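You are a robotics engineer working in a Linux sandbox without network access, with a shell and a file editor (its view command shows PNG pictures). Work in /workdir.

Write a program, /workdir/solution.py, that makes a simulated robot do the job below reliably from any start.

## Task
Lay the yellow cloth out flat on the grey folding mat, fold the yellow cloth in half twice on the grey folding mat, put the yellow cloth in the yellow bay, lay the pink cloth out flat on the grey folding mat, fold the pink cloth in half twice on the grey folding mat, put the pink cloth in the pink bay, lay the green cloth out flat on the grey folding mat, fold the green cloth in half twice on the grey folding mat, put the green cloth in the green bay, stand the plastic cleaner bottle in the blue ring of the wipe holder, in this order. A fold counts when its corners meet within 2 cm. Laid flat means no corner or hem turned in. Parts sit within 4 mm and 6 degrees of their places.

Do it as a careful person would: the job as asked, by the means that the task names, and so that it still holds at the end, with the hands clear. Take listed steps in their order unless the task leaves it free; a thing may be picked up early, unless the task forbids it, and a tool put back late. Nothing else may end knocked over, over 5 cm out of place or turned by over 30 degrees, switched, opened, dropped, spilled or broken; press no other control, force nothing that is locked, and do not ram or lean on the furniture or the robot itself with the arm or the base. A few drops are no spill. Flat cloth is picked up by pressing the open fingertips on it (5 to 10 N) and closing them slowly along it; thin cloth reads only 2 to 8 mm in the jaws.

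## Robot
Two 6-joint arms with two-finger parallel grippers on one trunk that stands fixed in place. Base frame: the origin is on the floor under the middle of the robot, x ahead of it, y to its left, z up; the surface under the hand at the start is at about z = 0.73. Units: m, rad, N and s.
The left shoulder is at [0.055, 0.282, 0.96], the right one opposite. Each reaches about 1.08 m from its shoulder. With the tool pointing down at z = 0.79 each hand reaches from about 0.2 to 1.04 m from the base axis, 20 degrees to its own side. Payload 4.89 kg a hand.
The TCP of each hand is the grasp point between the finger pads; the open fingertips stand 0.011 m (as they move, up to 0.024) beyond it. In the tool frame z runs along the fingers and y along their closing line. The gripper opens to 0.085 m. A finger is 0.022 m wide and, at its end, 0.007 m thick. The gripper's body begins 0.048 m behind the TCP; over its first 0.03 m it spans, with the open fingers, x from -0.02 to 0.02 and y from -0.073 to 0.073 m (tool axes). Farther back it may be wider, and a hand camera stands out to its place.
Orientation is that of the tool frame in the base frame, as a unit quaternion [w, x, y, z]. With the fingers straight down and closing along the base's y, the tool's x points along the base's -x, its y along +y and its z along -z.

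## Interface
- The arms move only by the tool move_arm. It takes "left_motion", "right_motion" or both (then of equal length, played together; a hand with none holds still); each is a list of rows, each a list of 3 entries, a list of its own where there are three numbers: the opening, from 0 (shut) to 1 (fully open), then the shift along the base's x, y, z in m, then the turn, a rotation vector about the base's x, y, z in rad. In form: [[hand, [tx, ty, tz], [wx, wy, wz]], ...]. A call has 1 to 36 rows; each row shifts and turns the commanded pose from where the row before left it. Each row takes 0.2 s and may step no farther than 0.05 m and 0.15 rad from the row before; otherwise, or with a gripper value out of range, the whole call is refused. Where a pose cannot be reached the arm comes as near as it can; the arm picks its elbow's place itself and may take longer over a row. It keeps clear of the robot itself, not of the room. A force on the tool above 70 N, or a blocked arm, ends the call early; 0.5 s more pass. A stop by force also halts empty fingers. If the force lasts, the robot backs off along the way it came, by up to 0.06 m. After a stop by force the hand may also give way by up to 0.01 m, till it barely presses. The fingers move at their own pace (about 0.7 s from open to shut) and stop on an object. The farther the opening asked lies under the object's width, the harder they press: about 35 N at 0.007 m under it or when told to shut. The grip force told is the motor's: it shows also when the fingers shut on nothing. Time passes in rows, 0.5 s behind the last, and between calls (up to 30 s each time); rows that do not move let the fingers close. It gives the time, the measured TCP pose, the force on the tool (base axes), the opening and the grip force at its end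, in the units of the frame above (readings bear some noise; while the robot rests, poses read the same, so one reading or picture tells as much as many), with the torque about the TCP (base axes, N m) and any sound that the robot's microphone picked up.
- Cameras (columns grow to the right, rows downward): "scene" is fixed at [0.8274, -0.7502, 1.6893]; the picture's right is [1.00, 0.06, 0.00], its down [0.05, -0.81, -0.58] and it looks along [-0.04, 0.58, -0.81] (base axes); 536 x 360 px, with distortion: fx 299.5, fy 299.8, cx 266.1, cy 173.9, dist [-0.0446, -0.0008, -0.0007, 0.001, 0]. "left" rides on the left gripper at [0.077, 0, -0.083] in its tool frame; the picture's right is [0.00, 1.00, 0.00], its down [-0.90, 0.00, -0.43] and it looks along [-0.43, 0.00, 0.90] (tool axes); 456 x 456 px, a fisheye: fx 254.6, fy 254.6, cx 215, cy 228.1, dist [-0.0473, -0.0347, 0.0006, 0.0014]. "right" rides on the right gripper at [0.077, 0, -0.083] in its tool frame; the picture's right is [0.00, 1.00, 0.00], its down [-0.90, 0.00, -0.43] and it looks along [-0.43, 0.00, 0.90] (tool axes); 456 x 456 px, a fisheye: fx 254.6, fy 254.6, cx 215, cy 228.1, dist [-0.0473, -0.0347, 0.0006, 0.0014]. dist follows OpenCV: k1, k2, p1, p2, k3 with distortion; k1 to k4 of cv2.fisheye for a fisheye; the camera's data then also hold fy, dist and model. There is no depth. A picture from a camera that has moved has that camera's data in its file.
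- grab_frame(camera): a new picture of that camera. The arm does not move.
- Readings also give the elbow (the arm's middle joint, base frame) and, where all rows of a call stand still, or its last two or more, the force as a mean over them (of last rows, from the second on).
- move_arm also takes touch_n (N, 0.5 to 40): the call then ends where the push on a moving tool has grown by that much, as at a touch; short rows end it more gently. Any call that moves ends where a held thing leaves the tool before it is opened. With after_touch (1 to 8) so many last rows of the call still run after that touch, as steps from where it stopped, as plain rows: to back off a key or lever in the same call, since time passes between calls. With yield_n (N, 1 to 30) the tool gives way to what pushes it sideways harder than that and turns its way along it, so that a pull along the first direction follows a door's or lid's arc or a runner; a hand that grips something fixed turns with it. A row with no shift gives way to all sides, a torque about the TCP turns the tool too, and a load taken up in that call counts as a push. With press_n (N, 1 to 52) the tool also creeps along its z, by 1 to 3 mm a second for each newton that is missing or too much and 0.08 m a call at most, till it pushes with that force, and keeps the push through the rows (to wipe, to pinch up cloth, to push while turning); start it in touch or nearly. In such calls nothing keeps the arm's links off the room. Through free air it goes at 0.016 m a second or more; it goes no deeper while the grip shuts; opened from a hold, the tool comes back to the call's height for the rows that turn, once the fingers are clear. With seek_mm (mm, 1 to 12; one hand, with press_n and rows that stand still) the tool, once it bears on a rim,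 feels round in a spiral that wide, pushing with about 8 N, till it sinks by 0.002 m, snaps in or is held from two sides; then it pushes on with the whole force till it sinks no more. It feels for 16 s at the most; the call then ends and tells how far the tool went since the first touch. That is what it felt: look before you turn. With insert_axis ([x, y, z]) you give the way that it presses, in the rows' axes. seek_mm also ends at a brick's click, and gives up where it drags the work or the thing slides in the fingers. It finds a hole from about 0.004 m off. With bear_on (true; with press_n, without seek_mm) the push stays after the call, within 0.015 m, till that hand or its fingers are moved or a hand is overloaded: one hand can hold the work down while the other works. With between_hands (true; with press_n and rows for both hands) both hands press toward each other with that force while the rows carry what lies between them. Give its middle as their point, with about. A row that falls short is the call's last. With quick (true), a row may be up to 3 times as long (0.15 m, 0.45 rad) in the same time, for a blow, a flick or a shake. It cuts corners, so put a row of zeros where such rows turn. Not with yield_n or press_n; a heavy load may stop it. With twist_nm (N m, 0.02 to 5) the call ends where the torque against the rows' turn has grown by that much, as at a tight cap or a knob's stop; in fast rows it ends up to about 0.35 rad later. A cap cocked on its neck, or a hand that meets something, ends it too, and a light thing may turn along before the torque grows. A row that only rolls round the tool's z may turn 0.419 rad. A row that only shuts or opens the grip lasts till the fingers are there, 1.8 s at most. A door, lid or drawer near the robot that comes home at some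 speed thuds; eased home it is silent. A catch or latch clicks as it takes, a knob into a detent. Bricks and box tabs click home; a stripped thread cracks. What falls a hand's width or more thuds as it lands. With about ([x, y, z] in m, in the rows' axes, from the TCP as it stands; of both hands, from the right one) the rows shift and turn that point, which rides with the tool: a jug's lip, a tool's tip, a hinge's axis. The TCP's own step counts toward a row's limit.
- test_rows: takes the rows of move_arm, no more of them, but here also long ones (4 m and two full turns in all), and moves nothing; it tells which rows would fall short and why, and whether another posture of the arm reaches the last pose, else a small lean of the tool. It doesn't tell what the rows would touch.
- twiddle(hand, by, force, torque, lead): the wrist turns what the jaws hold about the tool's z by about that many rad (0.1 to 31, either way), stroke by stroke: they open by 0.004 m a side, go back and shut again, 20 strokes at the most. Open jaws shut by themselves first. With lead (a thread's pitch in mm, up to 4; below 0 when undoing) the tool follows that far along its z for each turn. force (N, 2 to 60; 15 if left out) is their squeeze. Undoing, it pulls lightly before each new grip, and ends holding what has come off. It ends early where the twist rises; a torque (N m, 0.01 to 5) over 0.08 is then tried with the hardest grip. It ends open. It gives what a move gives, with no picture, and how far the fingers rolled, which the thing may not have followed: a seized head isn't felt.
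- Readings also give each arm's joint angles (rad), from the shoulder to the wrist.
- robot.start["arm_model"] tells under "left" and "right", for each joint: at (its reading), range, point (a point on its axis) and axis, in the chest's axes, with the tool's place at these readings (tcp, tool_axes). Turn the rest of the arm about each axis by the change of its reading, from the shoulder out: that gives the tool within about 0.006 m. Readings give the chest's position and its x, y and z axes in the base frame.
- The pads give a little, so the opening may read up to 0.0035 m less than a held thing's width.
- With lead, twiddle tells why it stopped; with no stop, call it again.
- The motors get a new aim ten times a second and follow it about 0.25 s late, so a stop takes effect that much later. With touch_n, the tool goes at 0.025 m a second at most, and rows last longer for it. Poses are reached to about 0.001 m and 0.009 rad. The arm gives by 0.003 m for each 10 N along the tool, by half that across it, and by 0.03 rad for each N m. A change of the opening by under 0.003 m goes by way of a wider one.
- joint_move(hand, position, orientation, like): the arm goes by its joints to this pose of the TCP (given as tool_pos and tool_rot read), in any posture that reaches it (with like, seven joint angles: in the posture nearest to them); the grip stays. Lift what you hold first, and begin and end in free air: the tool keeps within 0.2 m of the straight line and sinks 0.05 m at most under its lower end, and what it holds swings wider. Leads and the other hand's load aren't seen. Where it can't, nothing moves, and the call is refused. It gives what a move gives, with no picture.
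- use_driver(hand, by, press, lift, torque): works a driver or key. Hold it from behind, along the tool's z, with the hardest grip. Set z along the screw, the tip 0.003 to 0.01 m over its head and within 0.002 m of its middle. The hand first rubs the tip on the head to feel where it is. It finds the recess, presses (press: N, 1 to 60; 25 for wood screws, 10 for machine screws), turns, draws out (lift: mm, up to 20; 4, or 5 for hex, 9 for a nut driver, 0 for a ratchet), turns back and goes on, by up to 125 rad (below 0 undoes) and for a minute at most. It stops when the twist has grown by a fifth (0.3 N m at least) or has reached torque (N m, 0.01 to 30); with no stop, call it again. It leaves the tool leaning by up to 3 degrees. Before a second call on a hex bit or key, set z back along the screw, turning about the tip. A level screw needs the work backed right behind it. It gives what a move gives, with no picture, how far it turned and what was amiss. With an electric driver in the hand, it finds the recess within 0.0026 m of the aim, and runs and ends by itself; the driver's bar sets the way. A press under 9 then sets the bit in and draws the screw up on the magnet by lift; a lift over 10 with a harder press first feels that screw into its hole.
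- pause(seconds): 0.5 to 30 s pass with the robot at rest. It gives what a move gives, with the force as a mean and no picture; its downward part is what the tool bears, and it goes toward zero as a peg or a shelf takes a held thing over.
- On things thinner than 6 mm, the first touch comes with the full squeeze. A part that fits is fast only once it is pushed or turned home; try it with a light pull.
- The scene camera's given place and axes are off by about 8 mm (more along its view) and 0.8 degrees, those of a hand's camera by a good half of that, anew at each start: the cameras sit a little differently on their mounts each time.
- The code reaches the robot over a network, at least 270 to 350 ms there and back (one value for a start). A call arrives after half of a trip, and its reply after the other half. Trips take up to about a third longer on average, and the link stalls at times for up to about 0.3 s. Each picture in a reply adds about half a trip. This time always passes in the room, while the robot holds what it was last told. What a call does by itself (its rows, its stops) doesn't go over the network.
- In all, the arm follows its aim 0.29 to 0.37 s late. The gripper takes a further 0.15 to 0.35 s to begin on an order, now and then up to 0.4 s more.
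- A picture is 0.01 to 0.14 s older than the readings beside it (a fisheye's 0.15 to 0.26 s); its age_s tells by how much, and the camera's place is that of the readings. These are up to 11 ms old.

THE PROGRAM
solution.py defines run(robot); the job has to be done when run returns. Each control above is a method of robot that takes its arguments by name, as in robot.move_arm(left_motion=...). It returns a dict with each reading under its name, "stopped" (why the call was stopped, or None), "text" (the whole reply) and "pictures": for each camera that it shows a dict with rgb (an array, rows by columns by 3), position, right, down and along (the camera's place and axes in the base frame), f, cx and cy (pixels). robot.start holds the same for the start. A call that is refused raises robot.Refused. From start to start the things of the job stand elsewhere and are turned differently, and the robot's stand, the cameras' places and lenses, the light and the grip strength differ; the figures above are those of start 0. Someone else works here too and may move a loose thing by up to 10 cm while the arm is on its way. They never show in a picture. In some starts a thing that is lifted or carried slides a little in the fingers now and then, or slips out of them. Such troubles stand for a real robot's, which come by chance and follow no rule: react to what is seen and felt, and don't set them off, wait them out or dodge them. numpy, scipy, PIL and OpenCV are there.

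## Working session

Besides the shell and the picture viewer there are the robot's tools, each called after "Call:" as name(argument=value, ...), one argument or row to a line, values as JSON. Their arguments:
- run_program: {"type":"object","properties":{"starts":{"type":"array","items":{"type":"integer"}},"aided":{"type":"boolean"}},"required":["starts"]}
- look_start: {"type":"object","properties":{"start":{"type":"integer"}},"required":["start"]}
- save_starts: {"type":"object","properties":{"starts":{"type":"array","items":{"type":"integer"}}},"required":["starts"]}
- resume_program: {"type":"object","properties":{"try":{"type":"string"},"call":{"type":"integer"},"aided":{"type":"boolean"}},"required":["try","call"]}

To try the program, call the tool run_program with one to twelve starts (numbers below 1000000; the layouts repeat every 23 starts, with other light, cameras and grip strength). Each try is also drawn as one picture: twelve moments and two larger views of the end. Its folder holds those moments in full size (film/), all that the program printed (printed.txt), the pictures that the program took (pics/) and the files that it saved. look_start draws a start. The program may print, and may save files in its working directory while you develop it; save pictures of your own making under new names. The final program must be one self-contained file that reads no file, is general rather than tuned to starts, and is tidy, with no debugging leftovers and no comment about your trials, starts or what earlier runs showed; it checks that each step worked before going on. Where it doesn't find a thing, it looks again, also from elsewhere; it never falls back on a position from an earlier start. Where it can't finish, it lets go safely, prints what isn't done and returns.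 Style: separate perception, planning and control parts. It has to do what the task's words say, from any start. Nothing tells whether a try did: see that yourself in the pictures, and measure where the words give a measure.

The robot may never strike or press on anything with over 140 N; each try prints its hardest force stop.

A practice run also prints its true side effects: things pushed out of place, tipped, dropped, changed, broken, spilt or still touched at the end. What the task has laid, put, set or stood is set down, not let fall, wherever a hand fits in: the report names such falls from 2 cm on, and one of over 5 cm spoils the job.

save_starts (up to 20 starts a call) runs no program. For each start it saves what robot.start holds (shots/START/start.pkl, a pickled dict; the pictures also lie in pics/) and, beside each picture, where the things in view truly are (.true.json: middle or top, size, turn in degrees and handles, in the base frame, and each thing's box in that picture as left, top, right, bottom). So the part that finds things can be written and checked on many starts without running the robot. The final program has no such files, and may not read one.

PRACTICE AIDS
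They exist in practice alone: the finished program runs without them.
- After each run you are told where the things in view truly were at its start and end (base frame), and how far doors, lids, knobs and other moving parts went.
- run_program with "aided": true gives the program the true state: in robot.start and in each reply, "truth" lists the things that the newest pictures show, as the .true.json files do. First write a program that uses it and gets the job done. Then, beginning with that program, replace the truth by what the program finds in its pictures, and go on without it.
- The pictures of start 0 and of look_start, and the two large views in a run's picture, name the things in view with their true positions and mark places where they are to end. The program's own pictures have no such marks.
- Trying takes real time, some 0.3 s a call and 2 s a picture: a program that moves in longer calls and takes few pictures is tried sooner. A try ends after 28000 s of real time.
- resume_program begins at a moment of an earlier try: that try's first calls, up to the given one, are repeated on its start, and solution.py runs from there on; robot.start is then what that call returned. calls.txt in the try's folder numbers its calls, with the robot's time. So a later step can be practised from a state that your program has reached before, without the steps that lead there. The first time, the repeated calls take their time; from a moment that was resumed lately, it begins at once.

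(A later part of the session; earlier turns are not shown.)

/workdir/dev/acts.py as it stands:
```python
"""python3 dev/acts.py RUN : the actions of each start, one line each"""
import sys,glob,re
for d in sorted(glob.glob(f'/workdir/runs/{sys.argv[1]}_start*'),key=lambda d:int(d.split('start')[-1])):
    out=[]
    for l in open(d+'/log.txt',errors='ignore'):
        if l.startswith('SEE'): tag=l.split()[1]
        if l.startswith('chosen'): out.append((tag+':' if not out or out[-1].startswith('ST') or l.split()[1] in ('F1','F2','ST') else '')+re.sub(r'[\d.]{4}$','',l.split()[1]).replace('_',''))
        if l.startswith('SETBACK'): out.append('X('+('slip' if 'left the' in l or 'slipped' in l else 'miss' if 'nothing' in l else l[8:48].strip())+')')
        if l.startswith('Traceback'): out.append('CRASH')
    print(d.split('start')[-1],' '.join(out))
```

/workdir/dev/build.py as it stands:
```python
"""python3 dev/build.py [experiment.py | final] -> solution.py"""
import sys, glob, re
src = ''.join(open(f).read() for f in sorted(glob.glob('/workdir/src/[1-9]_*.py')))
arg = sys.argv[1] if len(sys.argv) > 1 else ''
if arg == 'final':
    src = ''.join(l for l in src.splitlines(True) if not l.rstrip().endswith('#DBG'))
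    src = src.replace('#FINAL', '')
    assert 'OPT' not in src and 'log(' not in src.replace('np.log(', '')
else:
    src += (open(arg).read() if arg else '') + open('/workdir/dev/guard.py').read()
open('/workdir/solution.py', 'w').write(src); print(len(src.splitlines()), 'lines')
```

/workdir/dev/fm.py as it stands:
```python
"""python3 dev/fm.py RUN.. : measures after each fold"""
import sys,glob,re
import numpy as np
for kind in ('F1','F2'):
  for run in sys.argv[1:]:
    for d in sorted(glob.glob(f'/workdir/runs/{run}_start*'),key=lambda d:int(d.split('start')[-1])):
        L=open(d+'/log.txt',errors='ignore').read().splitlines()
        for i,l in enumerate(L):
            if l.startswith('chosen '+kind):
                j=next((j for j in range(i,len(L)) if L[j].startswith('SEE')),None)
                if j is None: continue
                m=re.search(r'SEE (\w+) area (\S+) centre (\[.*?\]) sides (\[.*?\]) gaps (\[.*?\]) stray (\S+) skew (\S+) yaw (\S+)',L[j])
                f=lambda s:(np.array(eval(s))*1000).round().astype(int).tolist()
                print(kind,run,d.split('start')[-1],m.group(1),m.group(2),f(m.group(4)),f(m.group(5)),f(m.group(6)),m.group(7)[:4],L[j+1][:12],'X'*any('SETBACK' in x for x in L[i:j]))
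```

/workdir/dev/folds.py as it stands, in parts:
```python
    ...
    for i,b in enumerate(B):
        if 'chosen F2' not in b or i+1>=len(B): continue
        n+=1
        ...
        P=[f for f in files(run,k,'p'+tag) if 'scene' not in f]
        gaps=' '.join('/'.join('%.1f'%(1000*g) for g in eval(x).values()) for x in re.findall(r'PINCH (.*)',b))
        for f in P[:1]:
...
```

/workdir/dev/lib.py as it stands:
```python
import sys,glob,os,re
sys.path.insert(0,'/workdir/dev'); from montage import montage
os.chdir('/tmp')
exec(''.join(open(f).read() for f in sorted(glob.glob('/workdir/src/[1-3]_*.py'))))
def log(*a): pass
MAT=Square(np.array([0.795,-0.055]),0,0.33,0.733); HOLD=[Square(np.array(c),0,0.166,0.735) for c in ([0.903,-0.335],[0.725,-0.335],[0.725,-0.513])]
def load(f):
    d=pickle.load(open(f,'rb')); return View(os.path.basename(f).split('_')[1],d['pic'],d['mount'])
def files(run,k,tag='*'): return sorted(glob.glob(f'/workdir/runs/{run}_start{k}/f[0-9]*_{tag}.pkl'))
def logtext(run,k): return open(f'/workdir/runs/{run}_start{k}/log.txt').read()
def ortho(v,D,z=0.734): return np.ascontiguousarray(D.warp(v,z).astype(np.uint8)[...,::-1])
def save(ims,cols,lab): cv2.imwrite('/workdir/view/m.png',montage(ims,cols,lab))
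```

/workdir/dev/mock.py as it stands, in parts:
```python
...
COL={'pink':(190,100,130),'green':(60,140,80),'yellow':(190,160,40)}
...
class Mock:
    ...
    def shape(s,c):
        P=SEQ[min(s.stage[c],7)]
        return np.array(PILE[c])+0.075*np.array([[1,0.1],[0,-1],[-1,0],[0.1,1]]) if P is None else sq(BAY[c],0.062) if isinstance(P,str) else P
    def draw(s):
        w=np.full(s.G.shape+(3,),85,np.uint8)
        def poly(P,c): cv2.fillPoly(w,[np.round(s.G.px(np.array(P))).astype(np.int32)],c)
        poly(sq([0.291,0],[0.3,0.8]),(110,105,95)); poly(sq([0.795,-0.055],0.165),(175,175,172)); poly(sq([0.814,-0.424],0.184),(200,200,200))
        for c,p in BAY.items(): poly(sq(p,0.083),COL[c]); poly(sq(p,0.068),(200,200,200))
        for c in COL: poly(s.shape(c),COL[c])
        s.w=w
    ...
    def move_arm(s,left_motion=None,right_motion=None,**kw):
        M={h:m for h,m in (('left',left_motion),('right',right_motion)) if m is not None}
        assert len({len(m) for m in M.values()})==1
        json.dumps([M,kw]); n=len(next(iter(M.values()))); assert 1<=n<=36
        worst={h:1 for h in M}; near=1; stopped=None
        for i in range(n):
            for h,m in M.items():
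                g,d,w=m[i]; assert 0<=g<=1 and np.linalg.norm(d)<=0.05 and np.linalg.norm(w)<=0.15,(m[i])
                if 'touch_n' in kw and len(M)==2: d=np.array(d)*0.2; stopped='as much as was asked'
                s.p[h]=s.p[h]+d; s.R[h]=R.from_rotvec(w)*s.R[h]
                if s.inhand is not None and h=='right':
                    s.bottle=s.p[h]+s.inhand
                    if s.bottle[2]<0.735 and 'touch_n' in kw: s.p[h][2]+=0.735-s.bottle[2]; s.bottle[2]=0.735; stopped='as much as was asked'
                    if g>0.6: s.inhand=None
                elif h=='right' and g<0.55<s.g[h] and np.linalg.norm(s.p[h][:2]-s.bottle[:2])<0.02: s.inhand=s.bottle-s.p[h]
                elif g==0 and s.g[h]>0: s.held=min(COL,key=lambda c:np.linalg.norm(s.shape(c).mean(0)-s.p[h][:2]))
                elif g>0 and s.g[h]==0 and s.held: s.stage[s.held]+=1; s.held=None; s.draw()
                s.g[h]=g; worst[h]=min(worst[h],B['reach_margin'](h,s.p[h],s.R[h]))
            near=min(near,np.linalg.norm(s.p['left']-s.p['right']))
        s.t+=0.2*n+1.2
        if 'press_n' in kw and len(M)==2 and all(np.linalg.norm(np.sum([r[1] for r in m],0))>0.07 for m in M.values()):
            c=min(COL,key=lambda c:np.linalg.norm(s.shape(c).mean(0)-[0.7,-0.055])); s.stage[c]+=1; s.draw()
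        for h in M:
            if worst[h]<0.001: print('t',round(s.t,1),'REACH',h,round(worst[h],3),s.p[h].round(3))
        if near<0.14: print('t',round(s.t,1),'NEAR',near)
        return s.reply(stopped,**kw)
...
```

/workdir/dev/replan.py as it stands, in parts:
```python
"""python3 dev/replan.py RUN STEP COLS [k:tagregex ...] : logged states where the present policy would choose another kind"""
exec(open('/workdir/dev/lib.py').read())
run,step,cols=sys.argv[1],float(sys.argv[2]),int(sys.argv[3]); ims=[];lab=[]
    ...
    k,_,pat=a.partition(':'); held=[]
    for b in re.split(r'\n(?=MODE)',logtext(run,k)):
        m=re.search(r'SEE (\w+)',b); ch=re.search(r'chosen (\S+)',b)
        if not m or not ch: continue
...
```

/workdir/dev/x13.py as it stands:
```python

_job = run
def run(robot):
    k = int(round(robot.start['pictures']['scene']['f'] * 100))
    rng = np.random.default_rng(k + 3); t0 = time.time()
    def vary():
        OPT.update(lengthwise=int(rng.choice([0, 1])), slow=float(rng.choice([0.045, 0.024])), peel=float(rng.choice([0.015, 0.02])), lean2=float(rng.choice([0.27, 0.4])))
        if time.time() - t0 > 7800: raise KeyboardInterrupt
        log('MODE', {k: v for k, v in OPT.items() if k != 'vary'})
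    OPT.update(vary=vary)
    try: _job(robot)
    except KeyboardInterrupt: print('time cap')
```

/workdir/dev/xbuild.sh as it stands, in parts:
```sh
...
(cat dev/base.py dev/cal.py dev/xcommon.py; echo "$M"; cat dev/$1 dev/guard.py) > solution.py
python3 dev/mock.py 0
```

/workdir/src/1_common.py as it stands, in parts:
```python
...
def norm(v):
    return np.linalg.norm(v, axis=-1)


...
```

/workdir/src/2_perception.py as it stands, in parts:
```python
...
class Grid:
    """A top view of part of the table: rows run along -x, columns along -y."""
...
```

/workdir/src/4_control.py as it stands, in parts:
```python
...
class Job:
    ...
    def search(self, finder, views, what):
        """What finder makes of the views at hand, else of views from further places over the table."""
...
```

View /workdir/view/m.png

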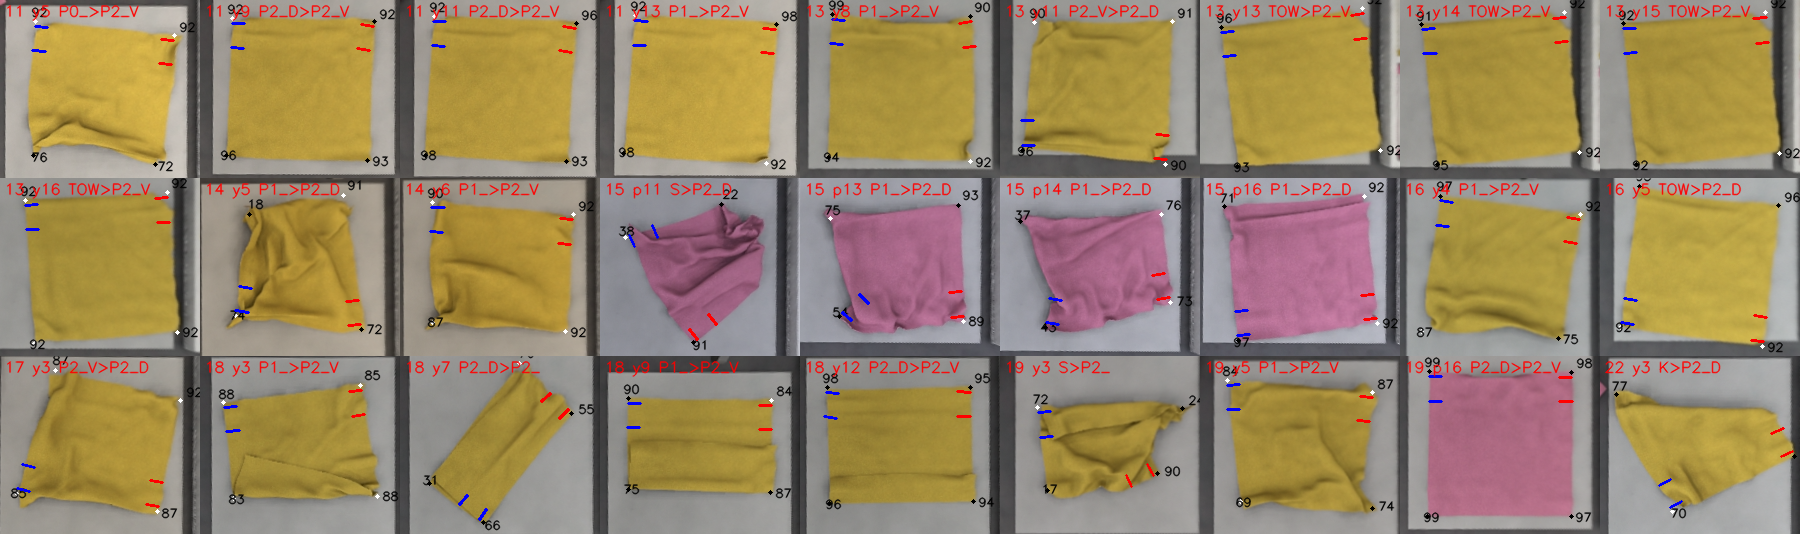

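```bash
cd /workdir; python3 - <<'E'
s=open('dev/mock.py').read()
s=s.replace("s.held=min(COL,key=lambda c:np.linalg.norm(s.shape(c).mean(0)-s.p[h][:2]))","s.held=s.cur()")
s=s.replace("c=min(COL,key=lambda c:np.linalg.norm(s.shape(c).mean(0)-[0.7,-0.055])); s.stage","c=s.cur(); s.stage")
s=s.replace("    def draw(s):","    def cur(s): return next((c for c in ('yellow','pink','green') if s.stage[c]<7),'green')\n    def draw(s):")
open('dev/mock.py','w').write(s)
E
for k in 0 5; do python3 dev/mock.py $k | grep -v NEAR | tail -5;  grep -E "^chosen|STOWED" /tmp/mock/log.txt | awk '{printf "%s ", $2}' | cut -c1-400; echo; done; grep -A12 "chosen ST" /tmp/mock/log.txt | tail -13 | cut -c1-150
```

```text
All three cloths lie folded in their bays, and the bottle stands in its ring.
t 565 {'pink': 7, 'green': 7, 'yellow': 7} [ 0.903 -0.513  0.735]
T0.15 K0.44 P2_D1.13 TOW F1 F2 ST 0.8952 T0.14 K0.44 P2_D1.13 TOW F1 F2 ST 0.8936 T0.15 K0.44 P2_D1.14 TOW F1 F2 ST 0.8946 

All three cloths lie folded in their bays, and the bottle stands in its ring.
t 573 {'pink': 7, 'green': 7, 'yellow': 7} [ 0.903 -0.513  0.735]
T0.15 K0.44 P2_D1.13 TOW F1 F2 ST 0.8935 T0.14 K0.44 P2_D1.12 TOW F1 F2 ST 0.8936 T0.15 K0.43 P2_D1.12 TOW F1 F2 ST 0.8943 

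chosen ST {'right': ([0.827, -0.055], 1.57)}
t 513.0 real 12 rows 17 {} ['']
     left [0.6, 0.38, 1.011] err [0.0, 0.0, 0.0] yaw 0.00 lean 0.00 F [0, 0, 0] gap 0.085 0
     right [0.8286741862131123, -0.054959146134823285, 0.7594087187470043] err [0.0, 0.0, 0.0] yaw 1.57 lean 0.06 F [0, 0, 0] gap 0.042 0
t 516.8 real 12 rows 13 {'press_n': 9.0} ['']
     right [0.8076741862131124, -0.054959144549367366, 0.7594087187470043] err [0.0, 0.0, 0.0] yaw 1.57 lean 0.06 F [0, 0, 6.0] gap 0.003 30
t 518.4 real 12 rows 2 {} ['']
     right [0.8076741862131124, -0.054959144549367366, 0.7617087187470043] err [0.0, 0.0, 1.8] yaw 1.57 lean 0.06 F [0, 0, 0] gap 0.003 30
PINCH {'right': 0.003}
t 522.8 real 12 rows 16 {} ['']
     right [0.610594683728991, -0.5128961969999822, 0.9311765610038011] err [0.0, 0.0, 1.8] yaw 1.57 lean 0.06 F [0, 0, 0] gap 0.003 30
t 525.4 real 12 rows 7 {} ['']
     right [0.7818102318559036, -0.5130513346486334, 0.7714128966893713] err [0.0, 0.0, 1.8] yaw 1.57 lean 0.46 F [0, 0, 0] gap 0.003 30
```

```bash
cd /workdir; cp -r src /tmp/src_013
```

```text
(no output)
```

Call:
run_program(
  starts=[23,24,25,26,27,28,29,30,31,32,33,34],
)

```text
start 23: the program ran to its end; ended at 1096 s after 390 calls; force stops 0; side effects: none; picture: runs/013_start23/film.png
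truly, at the start (base frame, m): yellow cloth middle [0.764, 0.237, 0.749]; grey folding mat top [0.795, -0.055, 0.733], turned -90.0 degrees; yellow bay top [0.903, -0.335, 0.735], turned -90.0 degrees; pink cloth middle [0.939, 0.2, 0.747]; pink bay top [0.725, -0.335, 0.735], turned -90.0 degrees; green cloth middle [0.814, 0.395, 0.746]; green bay top [0.725, -0.513, 0.735], turned -90.0 degrees; plastic cleaner bottle middle [1.09, -0.19, 0.804], turned 61.0 degrees; sample cup middle [0.88, 0.65, 1.13], turned 180.0 degrees
truly, at the end (base frame, m): yellow cloth middle [0.779, -0.057, 0.735]; grey folding mat top [0.795, -0.055, 0.733], turned -90.0 degrees; yellow bay top [0.903, -0.335, 0.735], turned -90.0 degrees; pink cloth middle [0.939, 0.2, 0.747]; pink bay top [0.725, -0.335, 0.735], turned -90.0 degrees; green cloth middle [0.814, 0.395, 0.746]; green bay top [0.725, -0.513, 0.735], turned -90.0 degrees; plastic cleaner bottle middle [1.09, -0.19, 0.804], turned 61.0 degrees; sample cup middle [0.88, 0.65, 1.13], turned 180.0 degrees
Stopped, as the yellow cloth would not lie as it should. Not done: the yellow cloth is not folded and in its bay; the pink cloth is not folded and in its bay; the green cloth is not folded and in its bay; the bottle is not in its ring.

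start 24: the program ran to its end; ended at 1414 s after 505 calls; force stops 0; side effects: none; picture: runs/013_start24/film.png
truly, at the start (base frame, m): yellow cloth middle [0.72, 0.205, 0.744]; grey folding mat top [0.795, -0.055, 0.733], turned -90.0 degrees; yellow bay top [0.903, -0.335, 0.735], turned -90.0 degrees; pink cloth middle [0.978, 0.183, 0.748]; pink bay top [0.725, -0.335, 0.735], turned -90.0 degrees; green cloth middle [0.814, 0.395, 0.746]; green bay top [0.725, -0.513, 0.735], turned -90.0 degrees; plastic cleaner bottle middle [1.058, -0.077, 0.804], turned 41.0 degrees
truly, at the end (base frame, m): yellow cloth middle [0.899, -0.337, 0.74]; grey folding mat top [0.795, -0.055, 0.733], turned -90.0 degrees; yellow bay top [0.903, -0.335, 0.735], turned -90.0 degrees; pink cloth middle [0.656, -0.065, 0.724]; pink bay top [0.725, -0.335, 0.735], turned -90.0 degrees; green cloth middle [0.814, 0.395, 0.746]; green bay top [0.725, -0.513, 0.735], turned -90.0 degrees; plastic cleaner bottle middle [1.058, -0.077, 0.804], turned 41.0 degrees; sample cup middle [0.88, 0.65, 1.13], turned 180.0 degrees
Stopped, as the pink cloth would not lie as it should. Not done: the pink cloth is not folded and in its bay; the green cloth is not folded and in its bay; the bottle is not in its ring.

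start 25: the program ran to its end; ended at 1691 s after 621 calls; force stops 0; side effects: none; picture: runs/013_start25/film.png
truly, at the start (base frame, m): yellow cloth middle [0.764, 0.237, 0.749]; grey folding mat top [0.795, -0.055, 0.733], turned -90.0 degrees; yellow bay top [0.903, -0.335, 0.735], turned -90.0 degrees; pink cloth middle [0.978, 0.19, 0.747]; pink bay top [0.725, -0.335, 0.735], turned -90.0 degrees; green cloth middle [0.814, 0.395, 0.746]; green bay top [0.725, -0.513, 0.735], turned -90.0 degrees; plastic cleaner bottle middle [1.098, -0.3, 0.804], turned -100.0 degrees
truly, at the end (base frame, m): yellow cloth middle [0.899, -0.337, 0.74]; grey folding mat top [0.795, -0.055, 0.733], turned -90.0 degrees; yellow bay top [0.903, -0.335, 0.735], turned -90.0 degrees; pink cloth middle [0.716, -0.337, 0.739]; pink bay top [0.725, -0.335, 0.735], turned -90.0 degrees; green cloth middle [0.762, -0.054, 0.744]; green bay top [0.725, -0.513, 0.735], turned -90.0 degrees; plastic cleaner bottle middle [1.098, -0.3, 0.804], turned -100.0 degrees; sample cup middle [0.88, 0.65, 1.13], turned 180.0 degrees
Stopped, as the green cloth would not lie as it should. Not done: the green cloth is not folded and in its bay; the bottle is not in its ring.

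start 26: the program ran to its end; ended at 1058 s after 391 calls; force stops 0; side effects: none; picture: runs/013_start26/film.png
truly, at the start (base frame, m): yellow cloth middle [0.735, 0.182, 0.748]; grey folding mat top [0.795, -0.055, 0.733], turned -90.0 degrees; yellow bay top [0.903, -0.335, 0.735], turned -90.0 degrees; pink cloth middle [0.95, 0.228, 0.757]; pink bay top [0.725, -0.335, 0.735], turned -90.0 degrees; green cloth middle [0.814, 0.395, 0.746]; green bay top [0.725, -0.513, 0.735], turned -90.0 degrees; plastic cleaner bottle middle [1.048, -0.154, 0.804], turned -173.0 degrees; sample cup middle [0.88, 0.65, 1.13], turned 180.0 degrees; sample cup middle [0.97, 0.64, 1.13], turned 180.0 degrees
truly, at the end (base frame, m): yellow cloth middle [0.901, -0.336, 0.74]; grey folding mat top [0.795, -0.055, 0.733], turned -90.0 degrees; yellow bay top [0.903, -0.335, 0.735], turned -90.0 degrees; pink cloth middle [0.721, -0.337, 0.74]; pink bay top [0.725, -0.335, 0.735], turned -90.0 degrees; green cloth middle [0.72, -0.52, 0.743]; green bay top [0.725, -0.513, 0.735], turned -90.0 degrees; plastic cleaner bottle middle [0.903, -0.514, 0.809], turned 163.0 degrees; sample cup middle [0.88, 0.65, 1.13], turned 180.0 degrees; dust cap box middle [0.765, -0.935, 0.758], turned -94.0 degrees
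All three cloths lie folded in their bays, and the bottle stands in its ring.

start 27: the program ran to its end; ended at 1326 s after 475 calls; force stops 0; side effects: none; picture: runs/013_start27/film.png
truly, at the start (base frame, m): yellow cloth middle [0.764, 0.237, 0.749]; grey folding mat top [0.795, -0.055, 0.733], turned -90.0 degrees; yellow bay top [0.903, -0.335, 0.735], turned -90.0 degrees; pink cloth middle [0.953, 0.199, 0.751]; pink bay top [0.725, -0.335, 0.735], turned -90.0 degrees; green cloth middle [0.814, 0.395, 0.746]; green bay top [0.725, -0.513, 0.735], turned -90.0 degrees; plastic cleaner bottle middle [1.073, -0.264, 0.804], turned 43.0 degrees
truly, at the end (base frame, m): yellow cloth middle [0.902, -0.334, 0.741]; grey folding mat top [0.795, -0.055, 0.733], turned -90.0 degrees; yellow bay top [0.903, -0.335, 0.735], turned -90.0 degrees; pink cloth middle [0.723, -0.338, 0.742]; pink bay top [0.725, -0.335, 0.735], turned -90.0 degrees; green cloth middle [0.714, -0.513, 0.741]; green bay top [0.725, -0.513, 0.735], turned -90.0 degrees; plastic cleaner bottle middle [0.904, -0.513, 0.809], turned 22.0 degrees; sample cup middle [0.88, 0.65, 1.13], turned 180.0 degrees; dust cap box middle [0.765, -0.935, 0.758], turned -94.0 degrees
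All three cloths lie folded in their bays, and the bottle stands in its ring.

start 28: the program ran to its end; ended at 1412 s after 534 calls; force stops 0; side effects: none; picture: runs/013_start28/film.png
truly, at the start (base frame, m): yellow cloth middle [0.764, 0.237, 0.749]; grey folding mat top [0.795, -0.055, 0.733], turned -90.0 degrees; yellow bay top [0.903, -0.335, 0.735], turned -90.0 degrees; pink cloth middle [0.93, 0.23, 0.752]; pink bay top [0.725, -0.335, 0.735], turned -90.0 degrees; green cloth middle [0.814, 0.395, 0.746]; green bay top [0.725, -0.513, 0.735], turned -90.0 degrees; plastic cleaner bottle middle [1.033, -0.081, 0.804], turned -171.0 degrees; sample cup middle [0.88, 0.65, 1.13], turned 180.0 degrees; sample cup middle [0.97, 0.64, 1.13], turned 180.0 degrees
truly, at the end (base frame, m): yellow cloth middle [0.897, -0.336, 0.74]; grey folding mat top [0.795, -0.055, 0.733], turned -90.0 degrees; yellow bay top [0.903, -0.335, 0.735], turned -90.0 degrees; pink cloth middle [0.717, -0.333, 0.74]; pink bay top [0.725, -0.335, 0.735], turned -90.0 degrees; green cloth middle [0.719, -0.516, 0.74]; green bay top [0.725, -0.513, 0.735], turned -90.0 degrees; plastic cleaner bottle middle [0.902, -0.514, 0.809], turned 163.0 degrees; sample cup middle [0.88, 0.65, 1.13], turned 180.0 degrees; dust cap box middle [0.765, -0.935, 0.758], turned -94.0 degrees
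All three cloths lie folded in their bays, and the bottle stands in its ring.

start 29: the program ran to its end; ended at 2046 s after 739 calls; force stops 0; side effects: none; picture: runs/013_start29/film.png
truly, at the start (base frame, m): yellow cloth middle [0.764, 0.237, 0.749]; grey folding mat top [0.795, -0.055, 0.733], turned -90.0 degrees; yellow bay top [0.903, -0.335, 0.735], turned -90.0 degrees; pink cloth middle [0.958, 0.182, 0.748]; pink bay top [0.725, -0.335, 0.735], turned -90.0 degrees; green cloth middle [0.814, 0.395, 0.746]; green bay top [0.725, -0.513, 0.735], turned -90.0 degrees; plastic cleaner bottle middle [1.066, -0.302, 0.804], turned -122.0 degrees; sample cup middle [0.88, 0.65, 1.13], turned 180.0 degrees
truly, at the end (base frame, m): yellow cloth middle [0.902, -0.343, 0.741]; grey folding mat top [0.795, -0.055, 0.733], turned -90.0 degrees; yellow bay top [0.903, -0.335, 0.735], turned -90.0 degrees; pink cloth middle [0.722, -0.34, 0.743]; pink bay top [0.725, -0.335, 0.735], turned -90.0 degrees; green cloth middle [0.659, -0.048, 0.725]; green bay top [0.725, -0.513, 0.735], turned -90.0 degrees; plastic cleaner bottle middle [1.066, -0.302, 0.804], turned -122.0 degrees; sample cup middle [0.88, 0.65, 1.13], turned 180.0 degrees
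Stopped, as the green cloth would not lie as it should. Not done: the green cloth is not folded and in its bay; the bottle is not in its ring.

start 30: the program ran to its end; ended at 1364 s after 510 calls; force stops 0; side effects: none; picture: runs/013_start30/film.png
truly, at the start (base frame, m): yellow cloth middle [0.764, 0.237, 0.749]; grey folding mat top [0.795, -0.055, 0.733], turned -90.0 degrees; yellow bay top [0.903, -0.335, 0.735], turned -90.0 degrees; pink cloth middle [0.997, 0.22, 0.746]; pink bay top [0.725, -0.335, 0.735], turned -90.0 degrees; green cloth middle [0.814, 0.395, 0.746]; green bay top [0.725, -0.513, 0.735], turned -90.0 degrees; plastic cleaner bottle middle [1.047, -0.223, 0.804], turned -159.0 degrees; sample cup middle [0.88, 0.65, 1.13], turned 180.0 degrees
truly, at the end (base frame, m): yellow cloth middle [0.895, -0.342, 0.74]; grey folding mat top [0.795, -0.055, 0.733], turned -90.0 degrees; yellow bay top [0.903, -0.335, 0.735], turned -90.0 degrees; pink cloth middle [0.716, -0.338, 0.742]; pink bay top [0.725, -0.335, 0.735], turned -90.0 degrees; green cloth middle [0.714, -0.51, 0.74]; green bay top [0.725, -0.513, 0.735], turned -90.0 degrees; plastic cleaner bottle middle [0.903, -0.514, 0.809], turned -179.0 degrees; sample cup middle [0.88, 0.65, 1.13], turned 180.0 degrees; dust cap box middle [0.765, -0.935, 0.758], turned -94.0 degrees
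All three cloths lie folded in their bays, and the bottle stands in its ring.

start 31: the program ran to its end; ended at 1365 s after 499 calls; force stops 0; side effects: none; picture: runs/013_start31/film.png
truly, at the start (base frame, m): yellow cloth middle [0.764, 0.237, 0.749]; grey folding mat top [0.795, -0.055, 0.733], turned -90.0 degrees; yellow bay top [0.903, -0.335, 0.735], turned -90.0 degrees; pink cloth middle [0.963, 0.195, 0.75]; pink bay top [0.725, -0.335, 0.735], turned -90.0 degrees; green cloth middle [0.814, 0.395, 0.746]; green bay top [0.725, -0.513, 0.735], turned -90.0 degrees; plastic cleaner bottle middle [1.075, -0.225, 0.804], turned 47.0 degrees
truly, at the end (base frame, m): yellow cloth middle [0.899, -0.341, 0.741]; grey folding mat top [0.795, -0.055, 0.733], turned -90.0 degrees; yellow bay top [0.903, -0.335, 0.735], turned -90.0 degrees; pink cloth middle [0.656, -0.055, 0.724]; pink bay top [0.725, -0.335, 0.735], turned -90.0 degrees; green cloth middle [0.814, 0.395, 0.746]; green bay top [0.725, -0.513, 0.735], turned -90.0 degrees; plastic cleaner bottle middle [1.075, -0.225, 0.804], turned 47.0 degrees; sample cup middle [0.88, 0.65, 1.13], turned 180.0 degrees
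Stopped, as the pink cloth would not lie as it should. Not done: the pink cloth is not folded and in its bay; the green cloth is not folded and in its bay; the bottle is not in its ring.

start 32: the program ran to its end; ended at 2140 s after 753 calls; force stops 0; side effects: none; picture: runs/013_start32/film.png
truly, at the start (base frame, m): yellow cloth middle [0.764, 0.237, 0.749]; grey folding mat top [0.795, -0.055, 0.733], turned -90.0 degrees; yellow bay top [0.903, -0.335, 0.735], turned -90.0 degrees; pink cloth middle [0.961, 0.199, 0.75]; pink bay top [0.725, -0.335, 0.735], turned -90.0 degrees; green cloth middle [0.814, 0.395, 0.746]; green bay top [0.725, -0.513, 0.735], turned -90.0 degrees; plastic cleaner bottle middle [1.048, -0.27, 0.804], turned -96.0 degrees
truly, at the end (base frame, m): yellow cloth middle [0.898, -0.338, 0.742]; grey folding mat top [0.795, -0.055, 0.733], turned -90.0 degrees; yellow bay top [0.903, -0.335, 0.735], turned -90.0 degrees; pink cloth middle [0.788, -0.089, 0.737]; pink bay top [0.725, -0.335, 0.735], turned -90.0 degrees; green cloth middle [0.814, 0.395, 0.746]; green bay top [0.725, -0.513, 0.735], turned -90.0 degrees; plastic cleaner bottle middle [1.048, -0.27, 0.804], turned -96.0 degrees; sample cup middle [0.88, 0.65, 1.13], turned 180.0 degrees
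Stopped, as the pink cloth would not lie as it should. Not done: the pink cloth is not folded and in its bay; the green cloth is not folded and in its bay; the bottle is not in its ring.

start 33: the program ran to its end; ended at 1249 s after 451 calls; force stops 0; side effects: none; picture: runs/013_start33/film.png
truly, at the start (base frame, m): yellow cloth middle [0.764, 0.237, 0.749]; grey folding mat top [0.795, -0.055, 0.733], turned -90.0 degrees; yellow bay top [0.903, -0.335, 0.735], turned -90.0 degrees; pink cloth middle [0.945, 0.173, 0.745]; pink bay top [0.725, -0.335, 0.735], turned -90.0 degrees; green cloth middle [0.814, 0.395, 0.746]; green bay top [0.725, -0.513, 0.735], turned -90.0 degrees; plastic cleaner bottle middle [1.031, -0.02, 0.804], turned 36.0 degrees
truly, at the end (base frame, m): yellow cloth middle [0.905, -0.337, 0.743]; grey folding mat top [0.795, -0.055, 0.733], turned -90.0 degrees; yellow bay top [0.903, -0.335, 0.735], turned -90.0 degrees; pink cloth middle [0.778, -0.06, 0.735]; pink bay top [0.725, -0.335, 0.735], turned -90.0 degrees; green cloth middle [0.814, 0.395, 0.746]; green bay top [0.725, -0.513, 0.735], turned -90.0 degrees; plastic cleaner bottle middle [1.031, -0.02, 0.804], turned 36.0 degrees; sample cup middle [0.88, 0.65, 1.13], turned 180.0 degrees
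Stopped, as the pink cloth would not lie as it should. Not done: the pink cloth is not folded and in its bay; the green cloth is not folded and in its bay; the bottle is not in its ring.

start 34: the program ran to its end; ended at 1277 s after 462 calls; force stops 0; side effects: none; picture: runs/013_start34/film.png
truly, at the start (base frame, m): yellow cloth middle [0.764, 0.237, 0.749]; grey folding mat top [0.795, -0.055, 0.733], turned -90.0 degrees; yellow bay top [0.903, -0.335, 0.735], turned -90.0 degrees; pink cloth middle [0.969, 0.185, 0.751]; pink bay top [0.725, -0.335, 0.735], turned -90.0 degrees; green cloth middle [0.814, 0.395, 0.746]; green bay top [0.725, -0.513, 0.735], turned -90.0 degrees; plastic cleaner bottle middle [1.068, -0.187, 0.804], turned -11.0 degrees
truly, at the end (base frame, m): yellow cloth middle [0.901, -0.332, 0.742]; grey folding mat top [0.795, -0.055, 0.733], turned -90.0 degrees; yellow bay top [0.903, -0.335, 0.735], turned -90.0 degrees; pink cloth middle [0.721, -0.341, 0.74]; pink bay top [0.725, -0.335, 0.735], turned -90.0 degrees; green cloth middle [0.726, -0.509, 0.741]; green bay top [0.725, -0.513, 0.735], turned -90.0 degrees; plastic cleaner bottle middle [0.902, -0.514, 0.809], turned -27.0 degrees; sample cup middle [0.88, 0.65, 1.13], turned 180.0 degrees; dust cap box middle [0.765, -0.935, 0.758], turned -94.0 degrees
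All three cloths lie folded in their bays, and the bottle stands in its ring.
```

```bash
cd /workdir; python3 dev/acts.py 013 | sed 's/X(no grip on the cloth can be reached)/Xng/g; s/X(the fingers hold too few of the layers)/Xfew/g'; for d in runs/013*; do grep '^t ' $d/log.txt | tail -1 | cut -d' ' -f1-4; done | tr '\n' ';'
```

```text
23 y0:T S S P1 P2D TOW y6:F1 y7:F2 X(slip) S P1 P2D TOW P2V TOW y14:F1 S P1 P2D TOW y19:F1 y20:F2 X(slip) T T T S S S P2D TOW P2V TOW P2V P1 P2D TOW P2V TOW P2V TOW P2V TOW P2V TOW P2V TOW
24 y0:T K P2V TOW y4:F1 y5:F2 y6:ST T S P1 P2D TOW p12:F1 p13:F2 T S K T K P2D TOW P2V TOW p23:F1 p24:F2 T S S K S K S S P2D TOW P1 P2D TOW P2V TOW p40:F1 p41:F2 T S K T S P1 P1 P2D TOW P2V
25 y0:T S S P1 P2V TOW y6:F1 y7:F2 y8:ST T T S P2V T K P2V TOW p17:F1 p18:F2 p19:ST T T T P0 K S P2V TOW g28:F1 g29:F2 g30:ST X(slip) T S S P2V TOW g36:F1 g37:F2 T X(slip) T S S S P1 P1 P2D TOW g47:F1 g48:F2 T K P2D TOW P1 P2D TOW P2V TOW P2V TOW P2V TOW g62:F1 g63:F2 g64:ST X(slip)
26 y0:T S P2D TOW y4:F1 y5:F2 y6:ST T T S S P1 P2D TOW P2V TOW P2V TOW p18:F1 p19:F2 p20:ST T T K P1 S P1 P2D TOW g29:F1 X(slip) S S X(slip) P2 P2D TOW g35:F1 g36:F2 g37:ST
27 y0:T S S P2D TOW y5:F1 y6:F2 y7:ST T S P1 P2D TOW P2V TOW P2V TOW P2V TOW P2V TOW P2V TOW P2V TOW p25:F1 p26:F2 p27:ST T T S P1 P1 P1 P2V TOW P2V X(slip) K S P1 K P2V TOW P2V TOW P2V TOW g47:F1 g48:F2 g49:ST
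28 y0:T S K P2V TOW y5:F1 y6:F2 X(slip) T T S S K P1 P2V TOW y15:F1 y16:F2 T S S P1 P2D TOW y23:F1 y24:F2 y25:ST T S P1 P2V TOW y31:F1 y32:F2 y33:ST T S S P2V TOW p39:F1 p40:F2 p41:ST T T S P1 P2V TOW g48:F1 g49:F2 g50:ST
29 y0:T T S S P2V TOW y6:F1 y7:F2 y8:ST T S S S P1 K P2 P2V TOW P2V TOW p20:F1 p21:F2 T T S P1 P2V TOW P2V TOW p30:F1 p31:F2 p32:ST T T K P2V TOW g38:F1 g39:F2 T S S P2V TOW g45:F1 P2 P2D TOW g49:F1 g50:F2 T S K P2D TOW g56:F1 S P2V TOW g60:F1 g61:F2 T T T T S S S X(slip) S S S P1 P1 X(slip) P1 K P1 P2V
30 y0:T T K P2V TOW y5:F1 y6:F2 T T S P2V T K P1 P2D TOW P2V TOW P2V TOW y20:F1 y21:F2 y22:ST T T T T S P1 P2V TOW p31:F1 p32:F2 p33:ST T T K S S P2D TOW g41:F1 g42:F2 X(miss) S P1 P1 P2V TOW g48:F1 g49:F2 g50:ST
31 y0:T S S P2D P2V TOW y6:F1 y7:F2 y8:ST T T S P1 S K S K P1 P2D TOW P2V TOW p22:F1 p23:F2 T S P2V P1 P2D TOW P2V TOW P2V TOW P2V TOW p36:F1 p37:F2 T T S X(miss) S S S S S P1 P2V TOW P2V TOW P2V TOW P2V
32 y0:T T K S P1 K S P1 P2D TOW P2V TOW P2V TOW y14:F1 y15:F2 T S X(slip) S S P2D TOW y22:F1 y23:F2 T K S K P1 P2V TOW P2V TOW P2V TOW y35:F1 y36:F2 y37:ST T P2V TOW p41:F1 p42:F2 S S P2V TOW p47:F1 p48:F2 T T S P2D TOW P2V TOW p56:F1 p57:F2 T S P1 P2D TOW P2V TOW p65:F1 P2 P2D TOW P2V TOW p71:F1 p72:F2 T S S P2V TOW p78:F1 S K K S
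33 y0:T P1 S P1 P2D TOW y6:F1 y7:F2 y8:ST T T T T S K K S S S P1 P2V TOW P2V TOW P2V TOW P2V TOW P2V TOW P2V TOW P2V TOW P2V TOW P2V TOW P2V TOW P2V TOW P2V TOW P2V TOW P2V TOW P2V TOW P2V TOW P2V TOW
34 y0:T S P1 P2D TOW y5:F1 y6:F2 y7:ST T S P2V P1 X(slip) K X(miss) T S S P2D TOW P2V TOW p20:F1 p21:F2 T S S P1 P2D TOW p28:F1 p29:F2 p30:ST T T S P1 P2D X(slip) K P1 P2V TOW P2V TOW g42:F1 g43:F2 g44:ST
t 1095.4 real 4087;t 1413.8 real 5152;t 1690.9 real 5933;t 1057.1 real 3975;t 1325.3 real 4891;t 1411.5 real 5231;t 2045.8 real 7046;t 1363.1 real 5035;t 1364.8 real 5031;t 2139.5 real 7222;t 1249.0 real 4662;t 1276.1 real 4674;
```

```bash
cd /workdir
cat > dev/f2.py <<'E'
"""python3 dev/f2.py RUN S COLS lo hi [bad|good]: for each second fold: before, peel peek, hang peeks, result"""
exec(open('/workdir/dev/lib.py').read())
run=sys.argv[1]; S=int(sys.argv[2]); cols=int(sys.argv[3]); lo,hi=int(sys.argv[4]),int(sys.argv[5]); sel=sys.argv[6] if len(sys.argv)>6 else ''; ims=[];lab=[]; n=0
def top(k,tag,c,h,z=0.737):
    V=[load(f) for f in files(run,k,tag) if 'scene' not in f][-2:]
    if not V: return np.zeros((S,S,3),np.uint8)
    g=ortho(V[-1],Grid(c,h,2*h/S),z).astype(np.float32); return np.clip(g+1.0*(g-cv2.GaussianBlur(g,(0,0),5)),0,255).astype(np.uint8)
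for d in sorted(glob.glob(f'/workdir/runs/{run}_start*'),key=lambda d:int(d.split('start')[-1])):
    k=d.split('start')[-1]; B=re.split(r'\n(?=MODE)',logtext(run,k))
    for i,b in enumerate(B):
        if 'chosen F2' not in b or i+1>=len(B): continue
        tag=re.search(r'SEE (\w+)',b).group(1); m=re.search(r'SEE (\w+) area \S+ centre (\[.*?\]) sides (\[.*?\]) gaps (\[.*?\]) stray (\S+)',B[i+1]); M=eval(b.split('\n')[0][5:])
        if not m: continue
        ok='FOLDS 2' in B[i+1]
        gaps=' '.join('/'.join('%.1f'%(1000*g) for g in eval(x).values()) for x in re.findall(r'PINCH (.*)',b))
        G=eval(re.search(r'chosen F2 (.*)',b).group(1))
        L=b[b.rindex('PINCH'):].splitlines() if 'PINCH' in b else []
        lift='/'.join('%.1f'%(1000*float(l.split()[-2])) for l in L[2:4] if ' gap ' in l)
        peel=re.search(r"'press_n': 9.0}.*\n +(\w+)",b).group(1)
        if sel=='list': print(k,tag,'OK ' if ok else 'X  ' if 'SETBACK' in b else 'bad',M,peel,gaps,lift,'gap %.0f stray %.0f'%(1000*max(eval(m.group(4))),1000*float(m.group(5))),G['left'][1]); continue
        if sel and ok!=(sel=='good'): continue
        n+=1
        if not lo<n<=hi: continue
        P=[f for f in files(run,k,'p'+tag) if 'scene' not in f]
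        for j in range(2):
            f=P[:1] if j==0 else [f for f in P[1:] if peel in f]
            im=(load(f[0]).rgb[170:330,135:295,::-1] if j==0 else load(f[0]).rgb[156:456,65:365,::-1]) if f else np.zeros((9,9,3),np.uint8)
            ims.append(cv2.resize(im,(S,S),interpolation=cv2.INTER_CUBIC)); lab.append(f"{k} {tag} p{M.get('peel',0)*1000:.0f} l{M.get('lean2')} {peel[0]}" if j==0 else f'{gaps} {lift}')
        ims.append(top(k,m.group(1),np.array(eval(m.group(2))),0.11)); lab.append(f"s{M.get('slow')}"+(' X' if 'SETBACK' in b else ''))
if ims: print(n); save(ims,cols,lab)
E
python3 dev/f2.py 013 200 9 0 99 list | sed "s/'lengthwise': ., //; s/[{}',]//g"
```

```text
23 y7 X   slow: 0.045 peel: 0.02 lean2: 0.4 peek: False left 2.8/6.1 2.8/0.2 gap 19 stray 12 0.88
23 y20 X   slow: 0.045 peel: 0.02 lean2: 0.4 peek: False left 2.9/1.7 2.5/0.8 gap 22 stray 17 0.88
24 y5 OK  slow: 0.024 peel: 0.02 lean2: 0.4 peek: False left 4.3/2.7 3.2/2.5 gap 11 stray 8 0.9
24 p13 bad slow: 0.045 peel: 0.02 lean2: 0.27 peek: False left 4.0/4.0 3.7/2.0 gap 25 stray 20 0.9
24 p24 bad slow: 0.045 peel: 0.015 lean2: 0.4 peek: False left 3.0/3.5 2.5/2.1 gap 26 stray 19 0.9
24 p41 bad slow: 0.024 peel: 0.02 lean2: 0.4 peek: False left 3.6/3.1 2.5/1.9 gap 21 stray 15 0.92
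25 y7 OK  slow: 0.045 peel: 0.015 lean2: 0.27 peek: False left 3.6/6.4 3.6/3.6 gap 7 stray 5 0.91
25 p18 OK  slow: 0.045 peel: 0.02 lean2: 0.27 peek: False left 3.0/2.4 3.0/2.4 gap 5 stray 4 0.91
25 g29 OK  slow: 0.024 peel: 0.015 lean2: 0.27 peek: False left 4.1/1.9 3.2/1.9 gap 9 stray 6 0.89
25 g37 bad slow: 0.024 peel: 0.015 lean2: 0.4 peek: False left 4.9/2.8 2.7/2.0 gap 20 stray 16 0.87
25 g48 bad slow: 0.024 peel: 0.02 lean2: 0.27 peek: False left 3.3/3.3 3.3/2.0 gap 13 stray 12 0.92
25 g63 OK  slow: 0.024 peel: 0.02 lean2: 0.27 peek: False left 2.5/3.0 2.5/1.7 gap 12 stray 8 0.91
26 y5 OK  slow: 0.024 peel: 0.015 lean2: 0.4 peek: False left 4.8/3.1 4.3/2.0 gap 6 stray 4 0.9
26 p19 OK  slow: 0.024 peel: 0.015 lean2: 0.27 peek: False left 2.4/4.5 1.9/3.7 gap 9 stray 6 0.9
26 g36 OK  slow: 0.045 peel: 0.02 lean2: 0.27 peek: False left 3.2/1.8 3.2/1.8 gap 11 stray 8 0.89
27 y6 OK  slow: 0.024 peel: 0.02 lean2: 0.27 peek: False left 6.9/2.9 3.3/2.9 gap 8 stray 7 0.89
27 p26 OK  slow: 0.024 peel: 0.02 lean2: 0.4 peek: False left 5.9/3.5 3.7/2.3 gap 6 stray 5 0.91
27 g48 OK  slow: 0.024 peel: 0.015 lean2: 0.4 peek: False left 3.9/4.4 3.5/2.3 gap 6 stray 4 0.91
28 y6 X   slow: 0.045 peel: 0.02 lean2: 0.4 peek: False left 5.6/2.5 0.0/2.5 gap 19 stray 17 0.91
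28 y16 bad slow: 0.024 peel: 0.02 lean2: 0.4 peek: False left 2.8/2.3 2.2/2.3 gap 15 stray 13 0.86
28 y24 OK  slow: 0.024 peel: 0.02 lean2: 0.4 peek: False left 4.4/4.0 4.4/2.1 gap 8 stray 6 0.9
28 y32 OK  slow: 0.045 peel: 0.015 lean2: 0.4 peek: False left 4.3/3.1 2.8/2.7 gap 8 stray 6 0.88
28 p40 OK  slow: 0.045 peel: 0.02 lean2: 0.27 peek: False left 4.0/2.0 3.2/2.0 gap 7 stray 5 0.88
28 g49 OK  slow: 0.045 peel: 0.015 lean2: 0.4 peek: False left 3.4/1.9 3.1/1.9 gap 7 stray 6 0.89
29 y7 OK  slow: 0.024 peel: 0.015 lean2: 0.4 peek: False left 3.8/5.7 3.8/2.5 gap 8 stray 6 0.93
29 p21 bad slow: 0.024 peel: 0.02 lean2: 0.4 peek: False left 1.7/3.8 1.7/2.2 gap 13 stray 12 0.89
29 p31 OK  slow: 0.045 peel: 0.015 lean2: 0.4 peek: False left 4.0/2.7 3.2/2.2 gap 5 stray 7 0.9
29 g39 bad slow: 0.024 peel: 0.02 lean2: 0.4 peek: False left 3.4/3.3 2.6/2.7 gap 13 stray 11 0.92
29 g50 bad slow: 0.024 peel: 0.02 lean2: 0.4 peek: False left 2.5/2.6 2.5/2.6 gap 11 stray 8 0.9
29 g61 bad slow: 0.045 peel: 0.015 lean2: 0.4 peek: False left 3.8/3.4 3.2/2.4 gap 18 stray 14 0.93
30 y6 bad slow: 0.024 peel: 0.02 lean2: 0.27 peek: False left 3.1/4.0 3.1/2.4 gap 10 stray 8 0.88
30 y21 OK  slow: 0.045 peel: 0.015 lean2: 0.4 peek: False left 4.7/3.3 4.1/3.3 gap 5 stray 4 0.9
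30 p32 OK  slow: 0.045 peel: 0.015 lean2: 0.27 peek: False left 3.0/2.0 3.0/2.0 gap 8 stray 6 0.91
30 g42 X   slow: 0.024 peel: 0.015 lean2: 0.27 peek: False left 0.2/2.7 0.0/2.7 45.8 gap 9 stray 13 0.85
30 g49 OK  slow: 0.024 peel: 0.015 lean2: 0.4 peek: False left 2.1/3.7 2.1/3.7 gap 9 stray 7 0.86
31 y7 OK  slow: 0.045 peel: 0.015 lean2: 0.4 peek: False left 3.3/2.2 2.8/2.2 gap 10 stray 8 0.89
31 p23 bad slow: 0.024 peel: 0.02 lean2: 0.4 peek: False left 3.1/2.2 2.5/2.2 gap 12 stray 10 0.93
31 p37 bad slow: 0.045 peel: 0.015 lean2: 0.27 peek: False left 2.6/2.2 2.6/2.2 gap 16 stray 9 0.89
32 y15 bad slow: 0.024 peel: 0.015 lean2: 0.4 peek: False left 2.4/2.0 2.4/2.0 gap 9 stray 7 0.88
32 y23 bad slow: 0.024 peel: 0.015 lean2: 0.27 peek: False left 3.3/2.9 2.5/2.5 gap 25 stray 19 0.91
32 y36 OK  slow: 0.024 peel: 0.015 lean2: 0.4 peek: False left 3.6/2.6 3.6/1.7 gap 10 stray 8 0.9
32 p42 bad slow: 0.045 peel: 0.02 lean2: 0.27 peek: False left 2.9/2.5 2.3/2.0 gap 20 stray 11 0.92
32 p48 bad slow: 0.045 peel: 0.02 lean2: 0.4 peek: False left 4.1/2.3 3.7/2.3 gap 7 stray 6 0.92
32 p57 bad slow: 0.024 peel: 0.015 lean2: 0.27 peek: False left 4.0/2.4 3.5/2.4 gap 8 stray 6 0.9
32 p72 bad slow: 0.024 peel: 0.02 lean2: 0.27 peek: False left 3.2/2.2 2.9/2.2 gap 8 stray 6 0.89
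33 y7 OK  slow: 0.045 peel: 0.02 lean2: 0.27 peek: False left 2.8/2.1 2.8/2.1 gap 7 stray 4 0.91
34 y6 OK  slow: 0.045 peel: 0.015 lean2: 0.4 peek: False left 4.0/4.2 3.7/3.0 gap 10 stray 7 0.9
34 p21 bad slow: 0.045 peel: 0.015 lean2: 0.27 peek: False left 3.1/4.1 2.8/2.5 gap 16 stray 12 0.88
34 p29 OK  slow: 0.045 peel: 0.015 lean2: 0.27 peek: False left 4.5/7.0 3.9/2.8 gap 6 stray 4 0.88
34 g43 OK  slow: 0.045 peel: 0.02 lean2: 0.27 peek: False left 4.9/2.4 4.3/2.1 gap 10 stray 8 0.87
```

```bash
cd /workdir; python3 dev/f2.py 013 210 9 0 27 bad
```

```text
24
```

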